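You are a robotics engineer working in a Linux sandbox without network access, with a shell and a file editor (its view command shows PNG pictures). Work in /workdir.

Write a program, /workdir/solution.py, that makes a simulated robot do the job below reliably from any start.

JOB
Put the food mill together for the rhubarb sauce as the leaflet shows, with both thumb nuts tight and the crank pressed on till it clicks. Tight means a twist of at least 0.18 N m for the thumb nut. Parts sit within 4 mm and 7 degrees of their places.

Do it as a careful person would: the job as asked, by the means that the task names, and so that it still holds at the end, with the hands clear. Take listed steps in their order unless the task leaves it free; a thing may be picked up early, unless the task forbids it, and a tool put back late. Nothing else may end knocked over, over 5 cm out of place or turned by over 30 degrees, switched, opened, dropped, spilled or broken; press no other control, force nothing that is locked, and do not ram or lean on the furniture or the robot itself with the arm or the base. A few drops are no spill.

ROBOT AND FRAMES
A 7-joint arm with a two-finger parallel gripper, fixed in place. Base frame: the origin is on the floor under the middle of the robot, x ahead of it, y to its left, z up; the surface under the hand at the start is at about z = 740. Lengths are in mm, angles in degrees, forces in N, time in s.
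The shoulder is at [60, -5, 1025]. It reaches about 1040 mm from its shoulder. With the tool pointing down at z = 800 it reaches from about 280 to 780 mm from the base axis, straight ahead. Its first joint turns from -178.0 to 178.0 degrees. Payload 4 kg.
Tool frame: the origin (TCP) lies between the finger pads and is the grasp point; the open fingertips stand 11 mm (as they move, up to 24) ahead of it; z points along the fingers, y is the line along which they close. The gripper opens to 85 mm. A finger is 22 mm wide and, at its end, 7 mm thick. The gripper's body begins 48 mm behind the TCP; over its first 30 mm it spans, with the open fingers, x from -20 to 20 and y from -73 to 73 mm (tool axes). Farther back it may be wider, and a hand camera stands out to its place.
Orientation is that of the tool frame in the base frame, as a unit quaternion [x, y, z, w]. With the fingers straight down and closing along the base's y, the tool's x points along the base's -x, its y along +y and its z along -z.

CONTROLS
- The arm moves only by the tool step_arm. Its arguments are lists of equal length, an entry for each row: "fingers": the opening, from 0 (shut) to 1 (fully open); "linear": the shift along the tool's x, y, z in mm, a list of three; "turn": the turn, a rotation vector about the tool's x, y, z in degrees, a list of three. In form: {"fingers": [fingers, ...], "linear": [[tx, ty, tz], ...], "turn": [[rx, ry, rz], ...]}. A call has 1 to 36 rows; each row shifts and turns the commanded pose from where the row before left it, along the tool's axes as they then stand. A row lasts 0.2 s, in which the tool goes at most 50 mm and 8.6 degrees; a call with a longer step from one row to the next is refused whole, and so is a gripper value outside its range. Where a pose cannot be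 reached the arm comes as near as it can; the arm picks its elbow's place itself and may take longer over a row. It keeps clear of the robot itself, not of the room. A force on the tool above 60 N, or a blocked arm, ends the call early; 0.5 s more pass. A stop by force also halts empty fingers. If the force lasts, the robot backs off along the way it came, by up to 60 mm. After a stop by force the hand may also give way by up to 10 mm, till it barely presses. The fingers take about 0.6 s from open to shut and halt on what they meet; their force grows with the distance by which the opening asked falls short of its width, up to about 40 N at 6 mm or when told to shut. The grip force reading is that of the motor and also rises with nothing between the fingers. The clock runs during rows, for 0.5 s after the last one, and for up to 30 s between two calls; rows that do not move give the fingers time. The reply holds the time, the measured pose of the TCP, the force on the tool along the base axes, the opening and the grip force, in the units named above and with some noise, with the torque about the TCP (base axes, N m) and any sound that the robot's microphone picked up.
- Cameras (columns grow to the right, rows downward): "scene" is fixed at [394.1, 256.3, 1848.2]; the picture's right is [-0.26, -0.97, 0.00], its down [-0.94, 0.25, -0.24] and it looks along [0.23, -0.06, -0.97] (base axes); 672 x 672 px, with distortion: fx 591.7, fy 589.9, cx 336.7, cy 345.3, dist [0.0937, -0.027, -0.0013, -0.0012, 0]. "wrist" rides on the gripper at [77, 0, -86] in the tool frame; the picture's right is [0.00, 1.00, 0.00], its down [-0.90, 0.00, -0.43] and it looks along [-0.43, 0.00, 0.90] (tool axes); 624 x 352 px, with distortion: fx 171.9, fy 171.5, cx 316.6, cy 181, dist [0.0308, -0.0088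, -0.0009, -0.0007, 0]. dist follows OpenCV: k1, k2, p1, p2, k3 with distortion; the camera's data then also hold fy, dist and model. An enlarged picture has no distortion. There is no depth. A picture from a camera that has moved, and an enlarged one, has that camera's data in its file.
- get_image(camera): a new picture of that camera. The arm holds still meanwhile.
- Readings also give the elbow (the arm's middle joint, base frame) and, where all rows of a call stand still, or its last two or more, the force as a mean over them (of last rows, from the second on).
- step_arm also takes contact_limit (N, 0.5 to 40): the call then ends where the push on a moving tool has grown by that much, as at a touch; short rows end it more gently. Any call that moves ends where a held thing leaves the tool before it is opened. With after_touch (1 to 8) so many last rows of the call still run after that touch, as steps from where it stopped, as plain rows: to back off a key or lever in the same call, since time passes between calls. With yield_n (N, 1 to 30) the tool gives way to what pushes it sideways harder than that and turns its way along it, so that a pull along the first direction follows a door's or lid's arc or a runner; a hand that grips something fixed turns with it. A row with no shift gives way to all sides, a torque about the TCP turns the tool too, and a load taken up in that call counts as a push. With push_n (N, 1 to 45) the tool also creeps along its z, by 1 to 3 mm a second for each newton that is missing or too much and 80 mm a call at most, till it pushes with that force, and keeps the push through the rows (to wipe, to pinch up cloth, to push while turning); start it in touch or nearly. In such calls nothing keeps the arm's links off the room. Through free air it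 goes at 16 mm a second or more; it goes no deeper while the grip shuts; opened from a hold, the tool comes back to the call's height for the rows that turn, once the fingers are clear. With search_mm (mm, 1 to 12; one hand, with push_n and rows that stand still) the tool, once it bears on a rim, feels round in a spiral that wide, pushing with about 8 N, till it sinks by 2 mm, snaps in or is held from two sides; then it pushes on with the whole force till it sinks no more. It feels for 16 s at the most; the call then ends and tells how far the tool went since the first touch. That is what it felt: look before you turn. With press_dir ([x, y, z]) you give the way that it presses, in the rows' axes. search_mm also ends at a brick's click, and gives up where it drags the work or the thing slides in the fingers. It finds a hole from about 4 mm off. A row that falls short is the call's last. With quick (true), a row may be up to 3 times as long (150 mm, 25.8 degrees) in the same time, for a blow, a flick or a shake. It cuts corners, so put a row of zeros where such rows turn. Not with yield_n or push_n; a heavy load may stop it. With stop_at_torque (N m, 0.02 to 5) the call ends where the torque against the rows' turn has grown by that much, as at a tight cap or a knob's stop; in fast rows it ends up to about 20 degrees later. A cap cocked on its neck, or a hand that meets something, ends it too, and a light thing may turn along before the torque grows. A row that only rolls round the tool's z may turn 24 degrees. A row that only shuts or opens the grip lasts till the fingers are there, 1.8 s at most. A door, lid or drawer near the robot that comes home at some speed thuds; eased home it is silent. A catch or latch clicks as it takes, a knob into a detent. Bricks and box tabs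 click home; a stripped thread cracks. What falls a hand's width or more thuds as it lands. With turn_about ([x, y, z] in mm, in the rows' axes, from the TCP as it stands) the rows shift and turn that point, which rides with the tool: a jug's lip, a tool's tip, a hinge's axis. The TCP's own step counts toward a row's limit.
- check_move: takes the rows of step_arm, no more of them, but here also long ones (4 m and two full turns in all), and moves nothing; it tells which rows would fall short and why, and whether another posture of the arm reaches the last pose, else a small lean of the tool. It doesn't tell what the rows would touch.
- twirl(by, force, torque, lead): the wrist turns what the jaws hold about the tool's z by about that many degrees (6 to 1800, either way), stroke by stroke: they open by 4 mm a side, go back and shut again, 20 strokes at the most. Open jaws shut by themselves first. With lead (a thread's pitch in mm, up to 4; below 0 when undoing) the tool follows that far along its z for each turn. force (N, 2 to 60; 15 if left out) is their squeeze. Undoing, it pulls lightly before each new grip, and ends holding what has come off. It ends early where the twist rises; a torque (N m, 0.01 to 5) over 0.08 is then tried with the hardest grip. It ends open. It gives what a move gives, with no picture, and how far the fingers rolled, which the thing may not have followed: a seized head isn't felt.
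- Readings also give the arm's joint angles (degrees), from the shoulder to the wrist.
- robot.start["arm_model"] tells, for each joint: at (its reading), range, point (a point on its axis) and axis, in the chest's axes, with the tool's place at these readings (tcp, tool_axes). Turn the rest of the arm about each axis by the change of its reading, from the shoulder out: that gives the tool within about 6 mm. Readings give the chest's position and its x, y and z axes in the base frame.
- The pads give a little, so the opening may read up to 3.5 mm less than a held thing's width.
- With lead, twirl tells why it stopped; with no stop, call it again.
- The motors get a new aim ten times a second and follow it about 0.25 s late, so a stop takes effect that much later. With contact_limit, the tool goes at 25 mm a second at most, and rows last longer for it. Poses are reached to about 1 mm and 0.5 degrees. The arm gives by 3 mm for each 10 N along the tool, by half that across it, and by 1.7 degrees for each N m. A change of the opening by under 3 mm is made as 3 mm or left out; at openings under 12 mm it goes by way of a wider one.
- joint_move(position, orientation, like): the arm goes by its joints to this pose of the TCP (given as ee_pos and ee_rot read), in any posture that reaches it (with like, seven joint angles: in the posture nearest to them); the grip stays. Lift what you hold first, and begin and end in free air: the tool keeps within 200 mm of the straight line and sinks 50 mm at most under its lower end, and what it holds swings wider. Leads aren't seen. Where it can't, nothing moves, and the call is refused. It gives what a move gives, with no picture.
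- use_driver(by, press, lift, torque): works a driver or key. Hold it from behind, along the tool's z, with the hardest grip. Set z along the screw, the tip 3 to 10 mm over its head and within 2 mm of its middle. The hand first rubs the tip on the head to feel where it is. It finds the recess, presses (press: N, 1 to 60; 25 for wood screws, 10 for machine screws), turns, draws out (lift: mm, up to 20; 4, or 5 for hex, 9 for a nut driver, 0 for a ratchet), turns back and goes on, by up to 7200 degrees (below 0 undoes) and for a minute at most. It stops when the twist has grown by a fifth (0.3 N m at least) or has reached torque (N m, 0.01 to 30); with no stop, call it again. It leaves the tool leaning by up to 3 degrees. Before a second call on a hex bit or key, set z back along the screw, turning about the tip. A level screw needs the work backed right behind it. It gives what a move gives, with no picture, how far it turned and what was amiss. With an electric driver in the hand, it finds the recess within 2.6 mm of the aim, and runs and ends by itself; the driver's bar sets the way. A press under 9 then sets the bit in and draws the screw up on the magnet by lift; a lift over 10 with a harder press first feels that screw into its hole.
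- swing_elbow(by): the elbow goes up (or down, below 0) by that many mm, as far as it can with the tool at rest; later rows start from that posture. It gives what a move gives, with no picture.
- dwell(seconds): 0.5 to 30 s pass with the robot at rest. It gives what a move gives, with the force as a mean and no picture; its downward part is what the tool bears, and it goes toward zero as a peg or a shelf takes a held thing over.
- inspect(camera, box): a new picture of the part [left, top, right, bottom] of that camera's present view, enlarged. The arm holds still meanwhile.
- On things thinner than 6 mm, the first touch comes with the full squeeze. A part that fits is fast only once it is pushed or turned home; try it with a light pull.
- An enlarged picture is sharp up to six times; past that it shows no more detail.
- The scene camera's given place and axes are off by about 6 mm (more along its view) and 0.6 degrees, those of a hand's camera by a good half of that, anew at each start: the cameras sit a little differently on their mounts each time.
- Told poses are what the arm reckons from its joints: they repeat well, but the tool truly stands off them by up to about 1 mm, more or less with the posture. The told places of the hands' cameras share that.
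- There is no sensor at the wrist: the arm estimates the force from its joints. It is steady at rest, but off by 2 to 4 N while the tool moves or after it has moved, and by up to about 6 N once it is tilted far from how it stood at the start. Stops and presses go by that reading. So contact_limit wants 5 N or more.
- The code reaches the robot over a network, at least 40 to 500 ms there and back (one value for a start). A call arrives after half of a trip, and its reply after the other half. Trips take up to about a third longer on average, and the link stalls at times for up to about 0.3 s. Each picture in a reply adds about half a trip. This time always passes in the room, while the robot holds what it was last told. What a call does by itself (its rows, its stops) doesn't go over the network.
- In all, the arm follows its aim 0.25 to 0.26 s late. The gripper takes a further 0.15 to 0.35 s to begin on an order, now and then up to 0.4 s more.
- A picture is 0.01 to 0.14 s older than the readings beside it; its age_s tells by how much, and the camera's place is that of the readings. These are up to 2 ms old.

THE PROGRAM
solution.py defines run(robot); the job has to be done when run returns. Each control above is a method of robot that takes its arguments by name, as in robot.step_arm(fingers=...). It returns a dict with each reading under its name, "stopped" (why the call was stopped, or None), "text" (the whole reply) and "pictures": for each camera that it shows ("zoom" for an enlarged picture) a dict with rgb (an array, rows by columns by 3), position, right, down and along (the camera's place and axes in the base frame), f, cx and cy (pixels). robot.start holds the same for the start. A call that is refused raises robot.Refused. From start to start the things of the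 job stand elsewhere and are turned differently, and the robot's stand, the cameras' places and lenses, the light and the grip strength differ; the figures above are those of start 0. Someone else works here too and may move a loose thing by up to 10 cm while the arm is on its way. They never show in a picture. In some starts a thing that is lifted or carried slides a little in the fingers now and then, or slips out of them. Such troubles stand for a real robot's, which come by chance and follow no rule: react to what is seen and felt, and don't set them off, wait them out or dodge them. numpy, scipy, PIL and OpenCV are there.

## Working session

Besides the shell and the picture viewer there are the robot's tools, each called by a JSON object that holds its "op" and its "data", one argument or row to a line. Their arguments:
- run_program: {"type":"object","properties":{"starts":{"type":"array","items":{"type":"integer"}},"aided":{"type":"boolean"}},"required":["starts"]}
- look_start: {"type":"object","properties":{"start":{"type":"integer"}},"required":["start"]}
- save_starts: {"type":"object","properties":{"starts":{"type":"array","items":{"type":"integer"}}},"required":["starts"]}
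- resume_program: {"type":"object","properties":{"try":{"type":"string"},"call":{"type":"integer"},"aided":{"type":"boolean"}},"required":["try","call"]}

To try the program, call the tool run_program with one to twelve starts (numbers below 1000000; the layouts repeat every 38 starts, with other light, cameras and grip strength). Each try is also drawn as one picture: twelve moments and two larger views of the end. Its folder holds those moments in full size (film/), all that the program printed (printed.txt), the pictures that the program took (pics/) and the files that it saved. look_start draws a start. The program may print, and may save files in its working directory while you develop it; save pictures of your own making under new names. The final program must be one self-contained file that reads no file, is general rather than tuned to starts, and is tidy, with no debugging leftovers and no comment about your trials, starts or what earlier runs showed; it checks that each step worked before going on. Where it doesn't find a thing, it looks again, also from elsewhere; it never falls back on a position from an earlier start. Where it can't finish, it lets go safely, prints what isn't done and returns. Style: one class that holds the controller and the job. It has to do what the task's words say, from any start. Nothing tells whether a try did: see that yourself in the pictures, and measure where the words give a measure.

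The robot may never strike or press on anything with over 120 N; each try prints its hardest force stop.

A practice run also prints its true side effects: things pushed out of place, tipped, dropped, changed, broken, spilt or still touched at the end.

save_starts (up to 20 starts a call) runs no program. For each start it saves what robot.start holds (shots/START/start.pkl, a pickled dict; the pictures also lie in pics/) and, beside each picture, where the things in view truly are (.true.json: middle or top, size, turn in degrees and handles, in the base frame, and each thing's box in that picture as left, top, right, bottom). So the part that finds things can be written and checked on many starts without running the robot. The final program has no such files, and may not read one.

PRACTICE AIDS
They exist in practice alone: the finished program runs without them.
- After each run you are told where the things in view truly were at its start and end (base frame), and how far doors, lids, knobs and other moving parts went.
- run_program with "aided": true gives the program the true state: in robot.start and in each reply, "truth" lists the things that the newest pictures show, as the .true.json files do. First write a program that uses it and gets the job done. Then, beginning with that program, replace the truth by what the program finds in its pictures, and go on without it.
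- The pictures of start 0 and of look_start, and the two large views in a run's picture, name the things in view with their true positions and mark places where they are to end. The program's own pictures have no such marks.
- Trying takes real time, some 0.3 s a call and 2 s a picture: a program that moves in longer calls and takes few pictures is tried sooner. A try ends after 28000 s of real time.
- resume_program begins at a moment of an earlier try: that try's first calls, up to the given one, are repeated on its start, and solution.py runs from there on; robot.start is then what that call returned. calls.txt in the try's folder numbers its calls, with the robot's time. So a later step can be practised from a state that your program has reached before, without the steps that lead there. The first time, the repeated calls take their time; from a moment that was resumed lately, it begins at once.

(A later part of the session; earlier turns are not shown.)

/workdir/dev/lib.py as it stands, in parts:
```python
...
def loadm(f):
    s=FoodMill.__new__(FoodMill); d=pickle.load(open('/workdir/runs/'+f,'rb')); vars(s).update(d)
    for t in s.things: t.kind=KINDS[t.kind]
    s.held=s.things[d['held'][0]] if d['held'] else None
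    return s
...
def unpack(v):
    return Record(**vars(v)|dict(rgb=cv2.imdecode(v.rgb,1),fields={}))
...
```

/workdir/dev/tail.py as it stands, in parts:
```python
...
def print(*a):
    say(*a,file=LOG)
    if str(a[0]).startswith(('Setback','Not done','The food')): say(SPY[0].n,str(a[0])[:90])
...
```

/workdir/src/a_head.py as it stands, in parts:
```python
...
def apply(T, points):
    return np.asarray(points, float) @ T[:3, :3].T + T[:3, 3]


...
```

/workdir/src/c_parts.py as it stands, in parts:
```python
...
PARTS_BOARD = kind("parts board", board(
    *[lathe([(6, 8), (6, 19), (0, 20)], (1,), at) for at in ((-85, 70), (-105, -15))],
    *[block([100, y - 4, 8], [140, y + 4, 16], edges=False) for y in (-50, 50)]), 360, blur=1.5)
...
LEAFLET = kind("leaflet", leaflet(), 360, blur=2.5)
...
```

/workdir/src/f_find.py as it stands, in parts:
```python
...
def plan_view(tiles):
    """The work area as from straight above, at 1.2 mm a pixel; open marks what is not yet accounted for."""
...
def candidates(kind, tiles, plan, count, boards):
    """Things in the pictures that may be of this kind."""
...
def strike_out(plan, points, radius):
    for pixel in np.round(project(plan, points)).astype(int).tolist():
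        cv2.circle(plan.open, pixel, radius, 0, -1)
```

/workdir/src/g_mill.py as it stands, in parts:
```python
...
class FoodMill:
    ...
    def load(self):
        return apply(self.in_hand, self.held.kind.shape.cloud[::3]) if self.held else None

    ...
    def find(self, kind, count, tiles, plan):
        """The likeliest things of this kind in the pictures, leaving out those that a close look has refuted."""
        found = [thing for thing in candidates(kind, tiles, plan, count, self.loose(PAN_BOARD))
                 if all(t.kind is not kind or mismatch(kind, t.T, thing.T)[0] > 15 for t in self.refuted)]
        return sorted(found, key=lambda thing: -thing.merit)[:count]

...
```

```bash
cd /workdir && cat src/b_shape.py src/c_parts.py src/d_vision.py
```

```text
# ---------------------------------------------------------------- solids

def solid(cones=(), boxes=(), edges=(), cloud=(), skin=()):
    """cones and boxes hide what is behind them; edges are points with their tangents and, on a wire,
    its signed radius; cloud samples the surface; skin is points of round walls (axis x, y, radius, z, slope)."""
    return Record(cones=np.reshape(cones, (-1, 6)), boxes=np.reshape(boxes, (-1, 3, 4)),
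                  edges=np.reshape(edges, (-1, 7)), cloud=np.reshape(cloud, (-1, 3)),
                  skin=np.reshape(skin, (-1, 5)))


def union(*solids):
    return solid(**{key: np.concatenate([vars(s)[key] for s in solids]) for key in vars(solids[0])})


def spread(length, step):
    n = max(1, int(round(length / step)))
    return (np.arange(n) + 0.5) / n


def ring(r, z, at=(0, 0), wire=0):
    a = 360 * spread(2 * np.pi * r, 1.2 + r / 25)
    return solid(edges=np.c_[r * heading(a) + [*at, z], heading(a + 90), 0 * a + wire])


def line(p, q):
    p, q = np.array(p, float), np.array(q, float)
    s = spread(norm(q - p), 1.3 + norm(q - p) / 90)[:, None]
    return solid(edges=np.c_[p + s * (q - p), 0 * s + unit(q - p), 0 * s])


def lathe(profile, rings=(), at=(0, 0), grain=3.5):
    """A solid of revolution; its (radius, z) profile runs up the outside; rings are its sharp corners."""
    pieces = [ring(*profile[i], at) for i in rings]
    for (r0, z0), (r1, z1) in zip(profile, profile[1:]):
        length = np.hypot(r1 - r0, z1 - z0)
        pieces.append(solid(cones=[*at, r0, z0, r1, z1]))
        if z1 > z0:
            pieces.append(solid(skin=[[*at, r0 + s * (r1 - r0), z0 + s * (z1 - z0), (r1 - r0) / (z1 - z0)]
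                                      for s in spread(length, 1.3 + length / 40)]))
        for s in np.linspace(0, 1, int(length / grain) + 1, endpoint=False):
            r = r0 + s * (r1 - r0)
            pieces.append(solid(cloud=r * heading(360 * spread(2 * np.pi * r, grain)) + [*at, z0 + s * (z1 - z0)]))
    return union(*pieces)


def block(low, high, T=np.eye(4), edges=True, grain=3.5):
    low, high = np.minimum(low, high), np.maximum(low, high)
    T, half = T @ pose((low + high) / 2), (high - low) / 2
    grid = np.stack(np.meshgrid(*[np.linspace(-1, 1, int(2 * h / grain) + 2) for h in half]), -1).reshape(-1, 3)
    pieces = [solid(boxes=inv(T)[:3] / half[:, None], cloud=apply(T, grid[np.abs(grid).max(1) == 1] * half))]
    for axis, a, b in itertools.product(range(3 if edges else 0), (-1, 1), (-1, 1)):
        pieces.append(line(*apply(T, [np.roll([end, a, b], axis) * half for end in (-1, 1)])))
    return union(*pieces)


def hidden(shape, points, eye):
    """Which of the points the shape hides from the eye, all in the shape's frame."""
    ray, near, far = unit(eye - points), 0.9, np.linalg.norm(eye - points, axis=1, keepdims=True)
    out = np.zeros(len(points), bool)
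    with np.errstate(all="ignore"):
        if len(shape.cones):
            cx, cy, r0, z0, r1, z1 = shape.cones.T
            px, py, pz = points[:, :1] - cx, points[:, 1:2] - cy, points[:, 2:] - z0
            dx, dy, dz = ray[:, :1], ray[:, 1:2], ray[:, 2:]
            rise = np.where(z1 == z0, 0.01, z1 - z0)
            k = (r1 - r0) / rise
            r = r0 + k * pz
            a, b = dx * dx + dy * dy - (k * dz) ** 2, px * dx + py * dy - r * k * dz
            root = np.sqrt(b * b - a * (px * px + py * py - r * r))
            for t in ((root - b) / a, (-root - b) / a):
                out |= ((t > near) & (t < far) & (np.abs((pz + t * dz) / rise - 0.5) <= 0.5)).any(1)
        if len(shape.boxes):
            p = np.einsum("bij,nj->inb", shape.boxes[..., :3], points) + shape.boxes[..., 3].T[:, None]
            d = np.einsum("bij,nj->inb", shape.boxes[..., :3], ray)
            enter, leave = (-p / d - 1 / np.abs(d)).max(0), (-p / d + 1 / np.abs(d)).min(0)
            out |= ((leave > enter + 0.3) & (leave > near) & (enter < far)).any(1)
    return out


def contours(shape, T, eye, others=()):
    """Points and tangents of the edges and the outline that the eye sees, in the shape's frame."""
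    e = apply(inv(T), eye)
    cx, cy, r, z, k = shape.skin.T
    cos = (r + k * (e[2] - z)) / np.maximum(np.hypot(e[0] - cx, e[1] - cy), 1e-6)
    points, tangents, wire = np.split(shape.edges, [3, 6], axis=1)
    found = [np.c_[points + wire * unit(np.cross(tangents, e - points)), tangents]]
    for side in (-1, 1):
        out = heading(np.degrees(np.arctan2(e[1] - cy, e[0] - cx) + side * np.arccos(np.clip(cos, -1, 1))))
        rim = np.c_[np.c_[cx, cy, z] + (r[:, None] + 0.03) * out, unit(k[:, None] * out + Z)]
        found.append(rim[np.abs(cos) < 0.97])
    found = np.concatenate(found)
    foreshortening = np.linalg.norm(np.cross(found[:, 3:], unit(e - found[:, :3])), axis=1)
    found = found[foreshortening > 0.9 * (np.arange(len(found)) * 0.618 % 1) + 0.05]
    found = found[~hidden(shape, found[:, :3], e)]
    for other, place in others:
        found = found[~hidden(other, apply(inv(place) @ T, found[:, :3]), apply(inv(place), eye))]
    return found[:, :3], found[:, 3:]


def box_gap(boxes, points):
    """The least distance from the boxes to the points; below 0 if a point is inside."""
    if not len(points):
        return np.inf
    boxes = boxes.astype(points.dtype)
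    half = 1 / np.linalg.norm(boxes[..., :3], axis=2, keepdims=True)
    out = (np.abs(boxes[..., :3] @ points.T + boxes[..., 3:]) - 1) * half
    return float((np.sqrt(np.square(np.maximum(out, 0)).sum(1)) + np.minimum(out.max(1), 0)).min())


# ---------------------------------------------------------------- the hand and the parts

SOCKETS = 70 * heading(np.array([90, 210, 330]))
STUDS = 74 * heading(np.array([0, 180]))
HOLDERS = np.array([[x, -100, 8] for x in (-110, -60, -10)])
SIEVE_HOLES = np.concatenate([r * heading(np.linspace(0, 360, int(np.pi * r / 2), endpoint=False)) + 3 * Z
                              for r in range(13, 38, 4)])


def fingertip(opening):
    """How far the fingertips stand ahead of the TCP."""
    return np.sqrt(57.15 ** 2 - (opening / 2 - 5.4) ** 2) - 32.9


@functools.cache
def hand(opening):
    """The gripper, without the box of its camera, in the tool's frame."""
    def link(a, b, width, thickness, side):
        a, b = np.array([0, side * a[0], a[1]]), np.array([0, side * b[0], b[1]])
        return block([-width, -thickness, -4], [width, thickness, norm(b - a) + 5], frame(a, Y, b - a), False, 60)

    tip, y = fingertip(opening), opening / 2
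    knuckle = (56 + 0.16 * y, -66 - 0.55 * y)
    pieces = [block([-11, s * y, tip - 38], [11, s * (y + 7), tip], edges=False, grain=60) for s in (-1, 1)]
    for s in (-1, 1):
        pieces += [link((y + 5, tip - 12), (y + 9, tip - 38), 8, 5, s),
                   link((y + 8, tip - 44), (y + 25, tip - 51), 14, 6.5, s),
                   link((12.7, -77), (y + 7.5, tip - 46), 19, 6, s),
                   link(knuckle, (y + 25, tip - 51), 14, 6.5, s), link((30, -84), knuckle, 10, 8, s)]
    body = [([-20, -30, -80], [20, 30, -48]), ([-42, -44, -300], [42, 44, -70]),
            ([-60, -22, -132], [-38, 22, -85]), ([40, -47, -165], [85, 47, -133])]
    return union(*pieces, *[block(*corners, edges=False, grain=60) for corners in body])


CAMERA_BOX = block([40, -26, -122], [100, 26, -74], edges=False, grain=60)
WIDE_BERTH = lathe([(45, TABLE), (45, TABLE + 100), (0, TABLE + 100)], grain=10).cloud


def board(*extras):
    edges = [line([-140, s * 135, 8], [140, s * 135, 8]) for s in (-1, 1)]
    edges += [line([s * 155, -120, 8], [s * 155, 120, 8]) for s in (-1, 1)]
    return union(block([-155, -135, 4], [155, 135, 8], edges=False, grain=4.5), *edges, *extras)


def leaflet():
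    face = pose(8 * Z, 30 * Y)
    rules = [[[0, y, 0], [0, y, 266]] for y in (-209, -202, -101, 0, 101, 202, 209)]
    rules += [[[0, -202, z], [0, 202, z]] for z in (0, 92.5, 180, 266, 297)]
    return union(block([1, -210, 0], [4, 210, 297], face, False, 9), *[line(*apply(face, ends)) for ends in rules])


def blade(start):
    angles, rise = start + np.linspace(0, 100, 9), np.linspace(3.7, 19.8, 9)[:, None] * Z
    outer, inner = 38 * heading(angles) + rise, 11 * heading(angles) + rise
    pieces = [line(p, q) for p, q in zip([inner[0], *outer], [*outer, inner[-1]])]
    for p, q in zip(outer, outer[1:]):
        T = frame((p + q) / 2, q - p, np.cross((p + q) * [1, 1, 0], q - p))
        pieces.append(block([-27, -3, -2.8], [-0.5, 3, -1.5], T, edges=False))
    return union(*pieces)


def dot(size):
    return cv2.getStructuringElement(cv2.MORPH_ELLIPSE, (size, size))


def log_colours(rgb):
    return np.moveaxis(np.log(cv2.GaussianBlur(rgb, (0, 0), 0.8).astype(np.float32) + 6), 2, 0)


def goldness(rgb, gaps=15):
    """Brass against wood and board, with the gaps between a spring's coils closed."""
    r, g, b = log_colours(rgb)
    gold = np.clip(np.minimum(g - b - 0.15, 2.3 * g - 1.3 * r - b), 0.25, 0.6) - 0.25
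    return 3 * cv2.morphologyEx(gold, cv2.MORPH_CLOSE, dot(gaps))


def kind(name, shape, period=0, tint=None, blur=0.7, proof=0.58):
    """period is the turn about z after which the part looks the same, 0 for a round one; proof is the share
    of its contour that has to lie within blur of an edge for the part to count as seen."""
    middle = (shape.cloud.min(0) + shape.cloud.max(0)) / 2 * (1 if name == "crank" else Z)
    return Record(name=name, shape=shape, period=period, tint=tint, blur=blur, proof=proof, middle=middle,
                  radius=np.linalg.norm(shape.cloud - middle, axis=1).max())


STAND = kind("stand", union(
    lathe([(86, 0), (86, 9), (84.5, 10), (35.5, 10), (35.5, 14), (32.5, 13.5), (32.3, 10), (0, 10)], (1, 4, 5)),
    *[lathe([(11.8, 10), (11.8, 29.2), (9, 30), (7.2, 28.3), (7.2, 10)], (1, 3), at[:2]) for at in SOCKETS]), 120)
BOWL = kind("bowl", lathe([(0, 0), (29, 0), (29, 6.5), (46.3, 19), (52, 44.8), (50, 46), (48.1, 45), (42.8, 20),
                           (25, 4.6), (0, 4.6)], (1, 4, 6)))
LEG = kind("leg", lathe([(0, 0), (5.2, 0), (7, 1.8), (7, 83.2), (5.2, 85), (0, 85)], (1, 2, 3, 4)))
PAN = kind("pan", union(
    lathe([(37, 0), (46, 0), (46, 7.5), (45.3, 8.5), (64.8, 53), (63.3, 54), (42.5, 8), (42, 4), (37, 3.2), (37, 0)],
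          (8,)),
    ring(64.3, 54, wire=1.4), ring(64.3, 54, wire=-1.4),
    *[lathe([(11.9, 0), (11.9, 15), (0, 15.8)], (1,), at[:2]) for at in SOCKETS],
    *[block([s * 64, -10.9, 49.3], [s * 84, 10.9, 57]) for s in (-1, 1)],
    *[lathe([(3, 57), (3, 70.8), (1.8, 72), (0, 72)], (2,), at[:2]) for at in STUDS]), 360)
DISC = kind("sieve disc", lathe([(0, 0), (41, 0), (41, 2.9), (6, 3), (6, 21.4), (4.4, 23), (0, 23)], (2, 4, 5)))
PADDLE = kind("paddle", union(
    lathe([(0, 0), (11, 0), (11, 27.4), (6, 28), (6, 89.4), (4.5, 91), (0, 91)], (1, 2, 3, 4, 5)),
    blade(0), blade(180)), 180)
SPRING = kind("spring", union(lathe([(0, 0.6), (9, 0.6), (9, 21.4), (0, 21.4)]),
                              *[ring(7.8, z, wire=w) for z in (1.4, 20.6) for w in (-1.3, 1.3)]),
              tint=goldness, blur=1, proof=0.46)
BRIDGE = kind("bridge", union(block([-84, -11, 0], [84, 11, 6.8]),
                              ring(6.7, 6.8), *[ring(3.55, 6.8, at[:2]) for at in STUDS]), 180)
NUT = kind("thumb nut", lathe([(3.3, 15), (3.3, 0), (7.5, 0), (7.5, 5), (12.6, 5.3), (12.6, 14.5), (3.3, 15)],
                              (0, 1, 2, 4, 5)), blur=0.9, proof=0.7)
CRANK = kind("crank", union(
    lathe([(6.2, 12), (6.2, 1.5), (7.7, 0), (10.9, 0.3), (10.9, 17), (10, 18), (0, 18)], (1, 3, 4)),
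    block([9, -6, 0], [51.6, 6, 4.5]),
    lathe([(5.8, 4.5), (7.6, 11.5), (10.8, 19.4), (10.7, 27.8), (9.4, 31.1), (5, 33), (0, 33)], (0, 4), (44, 0))), 360)
PARTS_BOARD = kind("parts board", board(
    *[lathe([(6, 8), (6, 19), (0, 20)], (1,), at) for at in ((-85, 70), (-105, -15))],
    *[block([100, y - 4, 8], [140, y + 4, 16], edges=False) for y in (-50, 50)]), 360, blur=1.5)
PAN_BOARD = kind("pan board", board(
    *[lathe([(11.6, 8), (11.6, 22), (8, 22)], (1,), at[:2]) for at in HOLDERS]), 360, blur=1.5)
LEAFLET = kind("leaflet", leaflet(), 360, blur=2.5)

INVENTORY = [(PAN, 1), (BOWL, 1), (DISC, 1), (BRIDGE, 1), (PADDLE, 1), (LEG, 3), (CRANK, 1), (SPRING, 1), (NUT, 2)]


def step(kind, base, at, clear, entry, yaws=range(0, 360, 15)):
    """A part goes to the point at of the part base.  From clear above that it is free of the mill;
    at entry above it the close fit begins."""
    return Record(kind=kind, base=base, at=at, clear=clear, entry=entry, yaws=yaws)


STEPS = [step(BOWL, STAND, 12 * Z, 12, 3),
         *[step(LEG, STAND, at + 12 * Z, 18, 18) for at in SOCKETS],
         step(PAN, STAND, 85 * Z, 12, 12, (0, 120, 240)),
         step(DISC, PAN, 4 * Z, 50, 6),
         step(PADDLE, DISC, 3 * Z, 48, 20, (0, 180)),
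         step(SPRING, PADDLE, 28 * Z, 63, 63),
         step(BRIDGE, PAN, 57 * Z, 41, 41, (0, 180)),
         *[step(NUT, PAN, at + 71 * Z, 4, 1) for at in STUDS],
         step(CRANK, PADDLE, 80 * Z, 11, 11, (0, 180))]
THREAD_PITCH, THREAD_TURNS = 1.0, 6
ACROSS_FLATS = 24.25  # the widest opening at which a thumb nut sits firm in the fingers
ASKEW = 18  # a thumb nut that is tilted more is stood up before it is fitted
SEATED, TIGHT = 0.1, 0.3  # N m; the job asks for 0.18


# ---------------------------------------------------------------- fitting shapes to pictures

def project(view, points):
    p = apply(inv(view.T), points)
    return view.f * p[..., :2] / np.maximum(p[..., 2:], 1.0) + view.centre


def rays(view, pixels):
    xy = (np.asarray(pixels, float) - view.centre) / view.f
    return unit(np.concatenate([xy, np.ones_like(xy[..., :1])], -1)) @ view.T[:3, :3].T


def on_level(view, pixels, z):
    ray = rays(view, pixels)
    return view.T[:3, 3] + ray * (z - view.T[2, 3]) / np.minimum(ray[..., 2:], -1e-3)


def in_picture(view, pixels, margin=3):
    return ((pixels >= margin) & (pixels < np.array(view.rgb.shape[1::-1]) - margin - 1)).all(-1)


def pixel_size(view, point):
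    return max(apply(inv(view.T), point)[2], 20.0) / view.f


def sample(image, pixels):
    return cv2.remap(image, pixels.astype(np.float32), None, cv2.INTER_LINEAR)


def edge_field(rgb, tint=None, blur=0.8):
    """For each pixel the edge's strength times the cosine and the sine of twice its direction."""
    layers = tint(rgb) if tint else np.log(rgb.astype(np.float32) + 25)
    layers = cv2.GaussianBlur(layers, (0, 0), blur)
    gx, gy = (np.atleast_3d(cv2.Scharr(layers, -1, *d, scale=1 / 32)) for d in ((1, 0), (0, 1)))
    field = np.dstack([(gx * gx - gy * gy).sum(2), (2 * gx * gy).sum(2)])
    return field / np.sqrt(np.linalg.norm(field, axis=2, keepdims=True) + 1e-12)


def edge_response(field, twice):
    """The strength of the edges that run in the direction whose double angle is given."""
    size = np.hypot(field[..., 0], field[..., 1]) + 1e-9
    agreement = np.maximum((field[..., 0] * np.cos(twice) + field[..., 1] * np.sin(twice)) / size, 0)
    return size * agreement ** 3


def outline_in(view, shape, T, others=()):
    """The shape's visible contour: its points, their pixels and the normals in the picture."""
    points, tangents = contours(shape, T, view.T[:3, 3], others)
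    pixels = project(view, apply(T, points))
    along = unit(project(view, apply(T, points + 0.1 * tangents)) - pixels)
    return points, pixels, along[:, ::-1] * [1, -1]


def match_edges(view, kind, T, reach):
    """Pairs the contour with edges up to reach away: points, normals of the edges' planes of sight,
    and for each point how well an edge right at it bears it out."""
    points, pixels, normals = outline_in(view, kind.shape, T, view.others)
    keep = in_picture(view, pixels)
    points, pixels, normals = points[keep], pixels[keep], normals[keep]
    if len(points) < 6:
        return np.zeros((0, 3)), np.zeros((0, 3)), np.zeros(0), np.zeros(0)
    if kind.tint not in view.fields:
        view.fields[kind.tint] = edge_field(view.rgb, kind.tint)
    span = max(reach / pixel_size(view, apply(T, points.mean(0))), 1.6)
    step = 0.5 if span < 6 else 1.0
    offsets = np.arange(-np.ceil(span + 1), np.ceil(span + 1) + 0.01, step)
    along = normals[:, ::-1] * [1, -1]
    across = pixels[:, None] + offsets[:, None] * normals[:, None]
    field = sum(sample(view.fields[kind.tint], across + s * along[:, None]) for s in (-1.5, 0, 1.5)) / 3
    strength = edge_response(field, 2 * np.arctan2(normals[:, 1:], normals[:, :1]))
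    left, middle, right = strength[:, :-2], strength[:, 1:-1], strength[:, 2:]
    peak = (middle >= left) & (middle > right)
    merit = peak * middle / (middle + 0.08) * np.exp(-1.5 * (offsets[1:-1] / span) ** 2)
    best = np.arange(len(points)), merit.argmax(1)
    bend = np.minimum(left[best] - 2 * middle[best] + right[best], -1e-6)
    offset = offsets[1:-1][best[1]] + step * np.clip((left[best] - right[best]) / (2 * bend), -0.5, 0.5)
    weight = peak[best] * middle[best] ** 2 / (middle[best] ** 2 + 0.022 ** 2)
    hit = pixels + offset[:, None] * normals
    planes = unit(np.cross(rays(view, hit), rays(view, hit + along)))
    return points, planes, weight, weight * np.exp(-(offset / span) ** 4)


def fit(kind, T, views, slack=(20,) * 6, reaches=(3, 2, 1.2, 0.8), prior=None, axes=None):
    """Moves the pose T till the shape's contour lies on the views' edges.  slack tells how far it
    may stray from prior, along and about the frame axes.  Gives the pose and the share that fits."""
    prior = T if prior is None else prior
    axes = pose(apply(prior, kind.middle)) if axes is None else axes
    stiffness = 1 / np.square(np.r_[slack, np.repeat([v.doubt for v in views], 3)])
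    state = np.zeros(len(stiffness))
    D = inv(axes) @ T @ inv(prior) @ axes
    state[:6] = np.r_[D[:3, 3], rotvec(D)]
    shifts = state[6:].reshape(-1, 3)
    for reach in reaches:
        pairs = [match_edges(v, kind, shifted(T, s), reach) for v, s in zip(views, shifts)]
        for width in (reach, 0.6 * reach, 0.4 * reach, 0.4 * reach):
            A, b = np.diag(stiffness), -stiffness * state
            for i, (points, planes, weight, _) in enumerate(pairs):
                points = apply(T, points)
                error = ((points + shifts[i] - views[i].T[:3, 3]) * planes).sum(1)
                J = np.zeros((len(points), len(state)))
                J[:, :3] = planes @ axes[:3, :3]
                J[:, 3:6] = np.radians(np.cross(points - apply(axes, state[:3]), planes) @ axes[:3, :3])
                J[:, 6 + 3 * i:9 + 3 * i] = planes
                w = weight / (1 + (error / width) ** 2) ** 2 / 0.4 ** 2
                A += J.T @ (J * w[:, None])
                b -= J.T @ (w * error)
            state += np.linalg.solve(A, b)
            T = axes @ pose(state[:3], state[3:6]) @ inv(axes) @ prior
    support = np.concatenate([match_edges(v, kind, shifted(T, s), kind.blur)[3] for v, s in zip(views, shifts)])
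    return T, float(support.sum() / max(len(support), 25))


def best_fit(fits):
    return max(fits, key=lambda pair: pair[1])


def distinct(kind, fits, count, apart=(3, 10)):
    """The best of the (pose, share) pairs, leaving out those that repeat a better one."""
    kept = []
    for T, share in sorted(fits, key=lambda pair: -pair[1]):
        if len(kept) < count and all(max(np.divide(mismatch(kind, T, other), apart)) > 1 for other, _ in kept):
            kept.append((T, share))
    return kept


def mismatch(kind, A, B):
    """The distance and the angle between two poses of a part, its symmetry allowed for."""
    D = inv(B) @ A
    tilt = min(tilt_of(D), 180 - tilt_of(D)) if kind is LEG or kind is SPRING else tilt_of(D)
    twist = wrap(bearing(with_axis(D, Z)[:3, 0]), kind.period) if kind.period else 0
    return norm(apply(D, kind.middle) - kind.middle), float(np.hypot(tilt, twist))


def shrunk(view, image, scale):
    """A smaller copy of the view with this image, and maps of its edges in twelve directions."""
    image = cv2.resize(image, None, fx=scale, fy=scale, interpolation=cv2.INTER_AREA)
    field = edge_field(image, np.float32 if image.ndim == 2 else None)
    maps = (edge_response(field, np.float32(np.pi * k / 6)) for k in range(12))
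    maps = [cv2.GaussianBlur(cv2.dilate(np.uint8(255 * m / (m + 0.05)), np.ones((3, 3))), (0, 0), 0.9) for m in maps]
    return Record(T=view.T, f=view.f * scale, centre=(view.centre + 0.5) * scale - 0.5, rgb=image, maps=np.array(maps))


def stencil(view, kind, T, count):
    """Up to count points of the contour: where they are, their pixels and the edge map that each belongs in."""
    points, pixels, normals = (a[::len(a) // count + 1] for a in outline_in(view, kind.shape, T))
    return apply(T, points), pixels, np.round(np.arctan2(normals[:, 1], normals[:, 0]) * 12 / np.pi).astype(int) % 12


def slide(kind, view, poses, n):
    """Slides the contour in each pose by up to n pixels over the edge maps; gives the best (pose, score) of each."""
    windows = sliding_window_view(np.pad(view.maps, ((0, 0), (n, n), (n, n))), (2 * n + 1,) * 2, (1, 2))
    trials = []
    for T in poses:
        _, pixels, bins = stencil(view, kind, T, 160)
        keep = in_picture(view, pixels, 0)
        u, v = np.round(pixels[keep]).astype(int).T
        score = windows[bins[keep], v, u].sum(0, dtype=np.uint16)
        row, column = np.unravel_index(score.argmax(), score.shape)
        point = apply(T, kind.middle)
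        middle = on_level(view, project(view, point) + [column - n, row - n], point[2])
        trials.append((shifted(T, middle - point), score.max() / 255 / (len(pixels) + 8)))
    return trials


def recognise(kind, view, point, turns, window):
    """Tries the part in each of the turns within window of the point; gives the best (pose, share) pairs."""
    grain = 0.35 + kind.radius / 110
    small = shrunk(view, kind.tint(view.rgb) if kind.tint else view.rgb, pixel_size(view, point) / grain)
    trials = slide(kind, small, [shifted(turn @ pose(-kind.middle), point) for turn in turns], int(window / grain))
    slack = (5, 5, 2) + ((8, 8, 8) if max(map(tilt_of, turns)) > 1 else (0.3, 0.3, 8))
    best = sorted(trials, key=lambda pair: -pair[1])[:80]
    return distinct(kind, [fit(kind, T, [view], slack) for T, _ in distinct(kind, best, 10)], 5)


def sight_disc(view, point, window):
    """The (pose, share) of the sieve disc in the view of a camera whose own place is not yet well known."""
    ray = unit(point - view.T[:3, 3])
    guesses = [T for depth in (-11, 0, 11)
               for T, _ in recognise(DISC, view, point + depth * ray, rest_turns(DISC), window)[:2]]
    return best_fit(fit(DISC, T, [view], (10, 10, 10, 8, 8, 1), (5, 3, 2, 1.2, 0.8)) for T in guesses)


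def sieve_holes(view, T):
    """The pixels of the sieve's holes in a view, and where they lie on the disc if its pose is T."""
    per_mm = 1 / pixel_size(view, T[:3, 3])
    grey = np.log(view.rgb.astype(np.float32).mean(2) + 15)
    depth = cv2.morphologyEx(grey, cv2.MORPH_BLACKHAT, np.ones((int(3.6 * per_mm) | 1,) * 2))
    dark = depth > np.maximum(0.25, 0.55 * cv2.dilate(depth, np.ones((int(3 * per_mm) | 1,) * 2)))
    _, _, stats, pixels = cv2.connectedComponentsWithStats(dark.astype(np.uint8))
    local = Record(T=inv(T) @ view.T, f=view.f, centre=view.centre)
    area = stats[:, 4] / (np.pi * (1.2 * per_mm) ** 2 * unit(local.T[:3, 3])[2])
    places = on_level(local, pixels, 3)[:, :2]
    keep = (area > 0.4) & (area < 1.5) & (np.linalg.norm(places, axis=1) < 40)
    return pixels[keep], places[keep]


def calibrate(views, T):
    """A correction for each camera's mount, from views of the sieve disc near T and the pose that each shows."""
    sightings, T = [], with_axis(T, np.median([P[:3, 2] for _, P in views], axis=0))
    for view, P in sorted(views, key=lambda pair: -len(sieve_holes(*pair)[0])):
        P = fit(DISC, pose(P[:3, 3], rotvec(T)), [view], (5, 5, 10, 1, 1, 0.01))[0]
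        pixels, places = sieve_holes(view, P)
        if len(places) < 100:
            continue
        trials = [places - shift for shift in itertools.product(np.arange(-3, 3.1, 0.25), repeat=2)]
        places = max(trials, key=lambda p: np.cos((np.linalg.norm(p, axis=1) - 13) * np.pi / 2).sum())
        tree = cKDTree(places)
        yaws = np.arange(0, 360, 0.5) if not sightings else sightings[0].yaw + np.arange(-3, 3, 0.25)
        yaw = max(yaws, key=lambda a: np.exp(-tree.query(apply(spin(a), SIEVE_HOLES)[:, :2])[0] ** 2).sum())
        holes = expected = apply(spin(yaw), SIEVE_HOLES)[:, :2]
        for limit in (1.5, 1.0, 0.5, 0.3):
            miss, index = tree.query(expected)
            near = miss < limit
            if near.sum() < 0.7 * len(places):
                break
            expected = cv2.perspectiveTransform(holes[None], cv2.findHomography(holes[near], places[index[near]])[0])[0]
        else:
            sightings.append(Record(view=view, yaw=yaw, holes=SIEVE_HOLES[near], pixels=pixels[index[near]]))
    if sum(s.view.camera == "wrist" for s in sightings) < 4:
        return None

    def unpack(x):
        disc, wrist, scene = (pose(*part) for part in x[:18].reshape(3, 2, 3))
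        return T @ spin(sightings[0].yaw) @ disc, {"wrist": wrist, "scene": scene}

    def underside(x):
        return apply(unpack(x)[0], DISC.shape.cloud)[:, 2].min()

    def errors(x, *levels):
        disc, mounts = unpack(x)
        out = [x[6:18] / np.repeat([4, 0.4, 7, 0.6], 3), x[18:] / 0.25, (underside(x) - np.array(levels)) / 0.5]
        for s, shift in zip(sightings, x[18:].reshape(-1, 3)):
            eye = Record(T=s.view.T @ mounts[s.view.camera], f=s.view.f, centre=s.view.centre)
            out.append(((project(eye, apply(disc, s.holes) + shift) - s.pixels) / 0.4).ravel())
        return np.concatenate(out)

    rough = least_squares(errors, np.zeros(18 + 3 * len(sightings))).x
    result = least_squares(errors, rough, args=[level for level in (TABLE, BOARD) if abs(underside(rough) - level) < 3.5])
    return unpack(result.x)[1] if np.abs(result.x[18:]).max() < 1.2 and result.fun.std() < 2 else None
```

```bash
cd /workdir && cat dev/lib.py dev/surveytest.py dev/tail.py; ls runs/027_start23/v | head -30; ls runs; df -h . | tail -1
```

```text
import glob,pickle,json,sys,time
for _f in sorted(glob.glob('/workdir/src/*.py')): exec(compile(open(_f).read(),_f,'exec'))
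np.set_printoptions(suppress=True,precision=2,linewidth=200)
def tile(ims,cols,out,labels=None):
    h=max(i.shape[0] for i in ims);w=max(i.shape[1] for i in ims)
    o=np.zeros((h*((len(ims)+cols-1)//cols),w*cols,3),np.uint8)
    for k,i in enumerate(ims):
        i=np.ascontiguousarray(i[:,:,::-1])
        if labels: cv2.putText(i,str(labels[k]),(3,15),0,.5,(0,0,0),3);cv2.putText(i,str(labels[k]),(3,15),0,.5,(0,255,255),1)
        o[h*(k//cols):h*(k//cols)+i.shape[0],w*(k%cols):w*(k%cols)+i.shape[1]]=i
    cv2.imwrite(out,o)
def mkview(pic,cam,mounts=None):
    T=pose(pic['position']); T[:3,:3]=np.c_[pic['right'],pic['down'],pic['along']]
    T=frame(T[:3,3],T[:3,1],T[:3,2])
    if mounts: T=T@mounts[cam]
    return Record(rgb=pic['rgb'],T=T,f=pic['f'],centre=np.array([pic['cx'],pic['cy']]),fields={},others=[],camera=cam,doubt=.3 if cam=='wrist' else 2)
def overlay(v,shape,T,sc=1,crop=None,others=None):
    im=cv2.resize(v.rgb,None,fx=sc,fy=sc,interpolation=cv2.INTER_CUBIC)
    _,px,_=outline_in(v,shape,T,v.others if others is None else others); px=(px+.5)*sc-.5
    for u in np.round(px).astype(int):
        if 0<=u[0]<im.shape[1]-1 and 0<=u[1]<im.shape[0]-1:
            im[u[1],u[0]]=(0,255,0)
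            if sc>1.2: cv2.circle(im,(int(u[0]),int(u[1])),1,(0,255,0),-1)
    if crop and len(px):
        lo=np.maximum(px.min(0)-crop,0).astype(int);hi=np.maximum((px.max(0)+crop).astype(int),lo+5); im=im[lo[1]:hi[1],lo[0]:hi[0]]
    return im
KINDS={k.name:k for k in (STAND,BOWL,LEG,PAN,DISC,PADDLE,SPRING,BRIDGE,NUT,CRANK,PARTS_BOARD,PAN_BOARD,LEAFLET)}
def loadm(f):
    s=FoodMill.__new__(FoodMill); d=pickle.load(open('/workdir/runs/'+f,'rb')); vars(s).update(d)
    for t in s.things: t.kind=KINDS[t.kind]
    s.held=s.things[d['held'][0]] if d['held'] else None
    return s
def survey_data(f):
    d=pickle.load(open(f,'rb')); tiles=[mkview(p|dict(rgb=cv2.imdecode(p['rgb'],1)),'scene') for p in d['tiles']]
    names={t['name'] for t in d['truth']}
    return tiles,d['truth']+[t for t in d['start']['truth'] if t['name'] not in names]
def unpack(v):
    return Record(**vars(v)|dict(rgb=cv2.imdecode(v.rgb,1),fields={}))
def loadfit(f):
    name,T0,T,tool,views,truth=pickle.load(open(f,'rb'))
    return KINDS[name],T0,T,tool,[unpack(v) for v in views],truth
__name__='x'; exec(open('/workdir/dev/nutset.py').read())
for name,f,st,tr in nutset():
    if sys.argv[1:] and name.split('start')[1] not in sys.argv[1:]: continue
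    s=loadm(st); tiles=[unpack(v) for v in pickle.load(open(f,'rb'))]
    s.park=lambda:0; s.tiles=lambda c:tiles; s.refuted=[]; s.things=[]; s.reply=dict(s.reply,ee_pos=[40,340,1060]); s.survey()
    out=[]
    for t in tr:
        k=[k for k in KINDS.values() if t['name'].endswith(k.name) and k.radius<150]
        if not k: continue
        k=k[0]; c=[(norm((apply(x.T,k.middle)-t['centre'])[:2]),x) for x in s.things if x.kind is k]
        d,x=min(c,key=lambda p:p[0],default=(999,None))
        if d>(14 if k is PAN else 8): out.append(f'MISS {k.name} {d:.0f}')
        elif k is NUT: out.append(f'{x.merit:.2f}')
        elif not x.sure and k is not SPRING: out.append(f'unsure {k.name} {x.merit:.2f}')
    print(name[4:],*out,end=' | ',flush=True)


# ======== dev harness
import pickle,time,os,sys
np.set_printoptions(suppress=True,precision=2,linewidth=200)
KINDS={k.name:k for k in (STAND,BOWL,LEG,PAN,DISC,PADDLE,SPRING,BRIDGE,NUT,CRANK,PARTS_BOARD,PAN_BOARD,LEAFLET)}
T0=time.time(); EXTRA=True
say=print
LOG=open('log.txt','w',buffering=1)
def print(*a):
    say(*a,file=LOG)
    if str(a[0]).startswith(('Setback','Not done','The food')): say(SPY[0].n,str(a[0])[:90])
def P6(T): return np.r_[T[:3,3],rotvec(T)]
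SPY=[]
class Spy:
    def __init__(s,r): s.r=r; s.n=0; s.start=r.start; s.Refused=r.Refused; s.truth=[]; s.known=[]; s.see(r.start); SPY.append(s)
    def see(s,o):
        if not o.get('truth'): return
        s.truth=o['truth']
        for t in s.truth:
            if all(k['name']!=t['name'] or norm(np.subtract(k['centre'],t['centre']))>6 for k in s.known):
                if s.n and norm(np.subtract(t['centre'],s.pos))>75: print(f'  ~{s.n} truth new',t['name'],t['centre'],t['yaw'],t['tilt'])
                s.known.append(t)
    def __getattr__(s,name):
        def f(**k):
            fr=sys._getframe(1)
            while fr.f_code.co_name in('follow','glide'): fr=fr.f_back
            try: o=getattr(s.r,name)(**k)
            except s.Refused as e: print('  #REFUSED',name,e,np.round(k.get('like',0))); raise
            s.n+=1; s.pos=o.get('ee_pos',vars(s).get('pos',[0,0,0]))
            if name=='inspect': s.see(o)
            elif 'ft_torque' in o: s.tq=vars(s).get('tq',[])[-20:]+[(name[0],o['ft_torque'][2],o['ee_rot'])]
            if name not in('inspect','dwell','get_image','check_move') or 'heard' in o['text']:
                ex=[l[:70] for l in o['text'].split('\n') if not l.startswith(('clock','ee_','contact_f','ft_t','width','gripper_f','joint','elbow','chest','mean f'))]
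                print(f"  #{s.n} {fr.f_code.co_name} t{o.get('clock',0):.0f} p{o.get('ee_pos')} F{o.get('contact_force')} w{o.get('width')} g{o.get('gripper_force')} q{[round(a) for a in o.get('joint angles',[])]}".replace(', ',','),*[f'{a[:4]}={b}' for a,b in k.items() if not isinstance(b,list)],*ex)
            return o
        return f
_fit=fit
FITS=[]
def fit(kind,T,views,*a,**k):
    r=_fit(kind,T,views,*a,**k)
    if sys._getframe(1).f_code.co_name!='recognise': FITS.append((kind,T,views,r)); del FITS[:-30]
    return r
def draw(v,kind,T):
    im=v.rgb[:,:,::-1].copy(); _,px,_=outline_in(v,kind.shape,T,v.others)
    for u in px: cv2.circle(im,(int(u[0]*8),int(u[1]*8)),5,(0,255,0),-1,cv2.LINE_AA,3)
    return im
def packed(v): return Record(**vars(v)|dict(fields={},rgb=cv2.imencode('.png',v.rgb)[1],others=[(solid(o.cones,o.boxes),P) for o,P in v.others]))
_calibrate=calibrate
def calibrate(views,T):
    pickle.dump(([(packed(v),P) for v,P in views],T),open(f'v/{SPY[0].n:04d}_cal.pkl','wb'))
    r=_calibrate(views,T); print('@ cal',r and {k:P6(v) for k,v in r.items()}); return r
class Dev(FoodMill):
    def __init__(s,robot,state=None):
        os.makedirs('v',exist_ok=True)
        if state: s.robot=Spy(robot); s.reply=robot.start; s.load_state('/workdir/runs/'+state)
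        else: super().__init__(Spy(robot))
    def true(s,kind,T):
        tr=[t for t in s.robot.truth if t['name'].endswith(kind.name)]
        if not tr: return ''
        c=apply(T,kind.middle+(9*Y if kind is PAN else 0)); t=min(tr,key=lambda t:norm(c-t['centre']))
        return f" err {(c-t['centre']).round(1)} ttilt {t['tilt']} tyaw {t['yaw']:.0f}"
    def report(s,tag,last=False):
        if not FITS: return
        kind,T0_,views,(T,share)=FITS[-1] if last else max(FITS,key=lambda f:f[3][1])
        print(f'@{s.robot.n} {tag} {kind.name} share {share:.2f} at',apply(T,kind.middle).round(1),f'tilt {tilt_of(T):.1f} yaw {bearing(T[:3,0]):.1f} moved',np.round(mismatch(kind,T,FITS[0][1]),1),s.true(kind,T))
        for i,v in enumerate(views[:2]): cv2.imwrite(f'v/{s.robot.n:04d}_{tag}_{kind.name.split()[-1]}{i}.jpg',draw(v,kind,T))
        pickle.dump((kind.name,FITS[0][1],T,s.tool,[packed(v) for v in views],s.robot.truth),open(f'v/{s.robot.n:04d}_{tag}.pkl','wb'))
    def save(s,tag):
        d={k:v for k,v in vars(s).items() if k not in('robot','things','held')}
        d['things']=[Record(**vars(t)|dict(kind=t.kind.name,views=[],step=[i for i,x in enumerate(STEPS) if x is getattr(t,'step',0)])) for t in s.things]; d['held']=[i for i,t in enumerate(s.things) if t is s.held]; d['refuted']=[]
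        pickle.dump(d,open(f'state_{s.robot.n}.pkl','wb')); print(f'== {tag} call {s.robot.n} rt {time.time()-T0:.0f} cpu {time.process_time():.0f}')
    def load_state(s,f):
        d=pickle.load(open(f,'rb')); vars(s).update(d); s.shunned=[]; s.robot.n=int(f.split('_')[-1][:-4]); s.robot.pos=s.reply['ee_pos']
        for t in s.things: t.kind=KINDS[t.kind]; t.step=STEPS[t.step[0]] if t.step else None
        s.held=s.things[d['held'][0]] if d['held'] else None
    def do_step(s,step):
        s.save('begin %d %s'%([x is step for x in STEPS].index(True),step.kind.name)); super().do_step(step)
    def tiles(s,camera):
        t=list(super().tiles(camera)); pickle.dump([packed(v) for v in t],open(f'v/{s.robot.n:04d}_tiles.pkl','wb')); return t
    def survey(s,*a):
        super().survey(*a); FITS.clear()
        print(f'@{s.robot.n} survey',*[f"{t.kind.name.split()[-1]} {t.merit:.2f} {apply(t.T,t.kind.middle)[:2].round().astype(int)} t{tilt_of(t.T):.0f};" for t in s.things if not t.fitted or t.kind is STAND])
    def rise(s):
        if sys._getframe(1).f_code.co_name=='take': s.report('pre',True); FITS.clear()
        super().rise()
    def stroke(s,nut,start,angle):
        s.robot.tq=[]
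        r=super().stroke(nut,start,angle); tr=''; raw=' '.join(f"{t:.2f}" for n,t,q in s.robot.tq[-4:])
        if r>.1 and s.robot.truth:
            s.robot.inspect(camera='wrist',box=[200,100,420,300]); tr=[(t['centre'],t['yaw']) for t in s.robot.truth if 'bridge' in t['name'] or 'nut' in t['name'] and norm(nut.T[:3,3]-t['centre'])<30]
        print(f'@{s.robot.n} stroke {angle:.0f} total {nut.turned:.0f} took {r:.2f} lean {180-tilt_of(start):.0f}',tr,raw); return r
def _wrap(name,last):
    def f(s,*a,**k):
        FITS.clear()
        try: return getattr(FoodMill,name)(s,*a,**k)
        finally:
            s.report(name.split('_')[-1],last); FITS.clear()
            if name=='see_hold' and s.held: print('   in hand vs plan',P6(pose(-14*Z)@s.in_hand@s.held.grip.G@pose(14*Z)),'pitch',s.held.grip.pitch,'bite',s.held.grip.bite,f'lean {180-tilt_of(s.tool):.0f}')
    setattr(Dev,name,f)
for _n,_l in (('measure',0),('see_hold',0),('check_mill',0),('take',1)): _wrap(_n,_l)
def run(robot):
    if not RESUME: return Dev(robot).assemble()
    m=Dev(robot,RESUME[0])
    for st in STEPS[RESUME[1]:RESUME[2]]:
        if not m.persist(m.do_step,st): break
0020_tiles.pkl
0045_cal.pkl
0069_tiles.pkl
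0076_measure.pkl
0076_measure_stand0.jpg
0076_measure_stand1.jpg
0082_measure.pkl
0082_measure_stand0.jpg
0082_measure_stand1.jpg
0088_measure.pkl
0088_measure_bowl0.jpg
0088_measure_bowl1.jpg
0094_pre.pkl
0094_pre_bowl0.jpg
0096_hold.pkl
0096_hold_bowl0.jpg
0106_mill.pkl
0106_mill_stand0.jpg
0107_hold.pkl
0107_hold_bowl0.jpg
0118_measure.pkl
0118_measure_bowl0.jpg
0118_measure_bowl1.jpg
0124_measure.pkl
0124_measure_stand0.jpg
0124_measure_stand1.jpg
0130_measure.pkl
0130_measure_leg0.jpg
0130_measure_leg1.jpg
0136_pre.pkl
001_start0
003_start1
003_start11
003_start15
003_start17
003_start2
003_start3
003_start5
003_start9
004_start18
005_start18
006_start18
007_start18
008_start18
009_start18
010_start18
011_start18
012_start18
013_start38
013_start39
013_start40
013_start41
013_start42
013_start43
013_start44
013_start45
013_start46
013_start47
013_start48
013_start49
014_start18
015_start18
015_start42
016_start38
016_start39
016_start40
016_start41
016_start43
016_start46
016_start47
016_start48
017_start38
017_start39
017_start40
017_start41
017_start43
017_start44
017_start45
017_start46
017_start47
017_start48
018_start38
018_start39
018_start40
018_start43
018_start44
018_start45
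018_start46
018_start47
018_start48
018_start49
019_start0
020_start38
020_start44
020_start45
020_start49
020_start50
020_start51
020_start52
020_start53
020_start54
020_start55
020_start56
020_start57
021_start45
022_start45
023_start45
024_start56
025_start76
025_start77
025_start78
025_start79
025_start80
025_start81
025_start82
025_start83
025_start84
025_start85
025_start86
025_start87
026_start56
026_start79
026_start81
026_start85
026_start88
026_start89
026_start90
026_start91
026_start92
026_start93
026_start94
026_start95
027_start20
027_start21
027_start22
027_start23
027_start24
027_start25
027_start26
027_start27
027_start81
027_start85
027_start92
027_start93
/dev/vda        252G   13G   69G  16% /
```

```bash
cd /workdir && cat dev/plantest.py dev/fuzz.py; cat dev/seg.sh; ls shots
```

```text
exec(open('/workdir/dev/lib.py').read())
def show(g,part): return g and f'pitch {g.pitch} bite {g.bite} c{g.cost-.5*abs(g.pitch):.0f} lean {180-tilt_of(part.T@g.G):.0f}'
def chain(s,step,part):
    kind=step.kind; out=[]
    for _ in range(5):
        t=time.time(); g=s.plan_hold(part,fitting_grips(kind),s.places(step),step.clear+20,twists_of(kind))
        if g: return out+[f'FIT {show(g,part)} {time.time()-t:.0f}s']
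        for goals in s.rests(part):
            g=s.plan_hold(part,righting_grips(kind),goals,40)
            if g: break
        if not g: return out+[f'NONE {time.time()-t:.0f}s']
        txt=show(g,part)
        for goals in s.rests(part):
            i=s.best_goal(goals,g.G,g.width,40,s.obstacles(part))[1]
            if i is not None: break
        part.T=goals[i]
        if kind is CRANK and abs(tilt_of(part.T)-130)<1: part.T=resting(kind,apply(part.T,kind.middle)*[1,1,0]+BOARD*Z,pose(turn=rotvec(part.T))@spin(-50*np.sign(part.T[2,1]),X))
        out.append(f'{txt} -> t{tilt_of(part.T):.0f} {part.T[:2,3].round()} {time.time()-t:.0f}s')
    return out+['LOOP']
if __name__=='__main__':
  for a in sys.argv[1:]:
    f,k=a.split(':'); s=loadm(f); step=STEPS[int(k)]
    for part in s.loose(step.kind):
        print(a,part.T[:3,3].round(),round(tilt_of(part.T)),chain(s,step,part),flush=True); s.forget(part)
    if step.kind is NUT:
        t=time.time(); st,sw=s.plan_strokes(Record(T=shifted(s.places(step)[0],-6.5*Z))); print('strokes',st[:3,3],180-tilt_of(st),sw,time.time()-t)
exec(open('/workdir/dev/plantest.py').read().split('if __name__')[0])
import re
seed=int(sys.argv[1]); rng=np.random.default_rng(seed)
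for it in range(int(sys.argv[2])):
    st=rng.choice([38,44,45,49,50,51,52,53,54,55,56,57]); k=int(rng.choice(eval(sys.argv[3])))
    n=re.search(r'== begin %d .*call (\d+)'%k,open(f'runs/020_start{st}/log.txt').read())[1]
    s=loadm(f'020_start{st}/state_{n}.pkl'); s.shunned=[]; step=STEPS[k]; kind=step.kind; part=s.loose(kind)[0]
    for t in s.things: t.sure=True
    turns={'crank':[spin(80,X),spin(-80,X),spin(-17,Y)@spin(180,X)],'thumb nut':[spin(90,X),spin(180,X),pose()],'spring':[spin(90,X)],'leg':[spin(90,X)],'paddle':[spin(108,X),spin(25,X)],'sieve disc':[pose(),spin(150,X)]}[kind.name]
    pts=s.obstacles(part).points; tall=cKDTree(pts[pts[:,2]>BOARD+2]); flat=cKDTree(pts[pts[:,2]<BOARD+2,:2])
    while True:
        p=part.T[:3,3]+rng.uniform(0,130)*heading(rng.uniform(0,360)); p[2]=TABLE
        T=resting(kind,p,spin(rng.uniform(0,360))@turns[rng.integers(len(turns))]); c=apply(T,kind.shape.cloud); on=flat.query(c[:,:2])[0]<4
        if on.all(): T=shifted(T,8*Z)
        elif on.any(): continue
        if tall.query(apply(T,kind.shape.cloud))[0].min()>3 and c[:,1].min()>s.wall-20 and c[:,0].min()>300: break
    part.T=T
    print(f'{seed}/{it} 020_start{st}/state_{n}.pkl',kind.name,apply(T,kind.middle).round(),'rv',rotvec(T).round(),'wall',round(s.wall),chain(s,step,part),flush=True)
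#!/bin/bash
# seg.sh run_start a b [filter-out]
awk -v a=$2 -v b=$3 '{ if (match($0,/[#@~][0-9]+/)) {n=substr($0,RSTART+1,RLENGTH-1)+0} if (n>=a&&n<=b) print}' /workdir/runs/$1/log.txt | grep -v "${4:-XXXX}" | sed -e 's/thumb //g' -e 's/  */ /g' | cut -c1-${W:-190}
0
1
10
11
12
13
14
15
16
17
18
19
2
3
4
5
6
7
8
9
```

```bash
cd /workdir && cat > dev/boardtest.py <<'EOF'
exec(open('/workdir/dev/lib.py').read())
import os
runs=sys.argv[1:] or [os.path.basename(d) for d in sorted(glob.glob('/workdir/runs/02[5-7]_start*'))]
for r in runs:
    fs=sorted(glob.glob(f'/workdir/runs/{r}/v/*tiles.pkl'))[:2]
    st=sorted(glob.glob(f'/workdir/runs/{r}/state_*.pkl'))[0]
    out=[]
    for f in fs:
        s=loadm(st.split('runs/')[1]); tiles=[unpack(v) for v in pickle.load(open(f,'rb'))]
        s.refuted=[]; s.things=[]; plan=plan_view(tiles); t=time.time()
        for leaflet in s.find(LEAFLET,1,tiles,plan): strike_out(plan, apply(leaflet.T, LEAFLET.shape.cloud), 14)
        c=candidates(PARTS_BOARD,tiles,plan,2,[])
        out.append(' '.join(f'{x.T[:2,3].round().astype(int)}{x.merit:.2f}' for x in sorted(c,key=lambda x:-x.merit))+f' {time.time()-t:.0f}s')
    print(r,' || '.join(out),flush=True)
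EOF
python dev/boardtest.py 027_start23 027_start20 027_start27
cat > /tmp/p.py <<'EOF'
exec(open('/workdir/dev/lib.py').read())
tiles=[unpack(v) for v in pickle.load(open('/workdir/runs/027_start23/v/0069_tiles.pkl','rb'))]
plan=plan_view(tiles); cv2.imwrite('/tmp/plan.jpg',plan.rgb[:,:,::-1])
EOF
python /tmp/p.py
```

```text
027_start23 [ 665 -113]0.79 [655 156]0.50 [ 604 -298]0.43 2s || [ 662 -131]0.78 [651 139]0.49 [ 603 -315]0.43 2s
027_start20 [ 667 -191]0.88 [634 332]0.69 2s || [ 668 -176]0.87 [636 348]0.68 1s
027_start27 [642 -16]0.81 [635 506]0.74 1s || [649  -2]0.81 [638 523]0.74 1s
```

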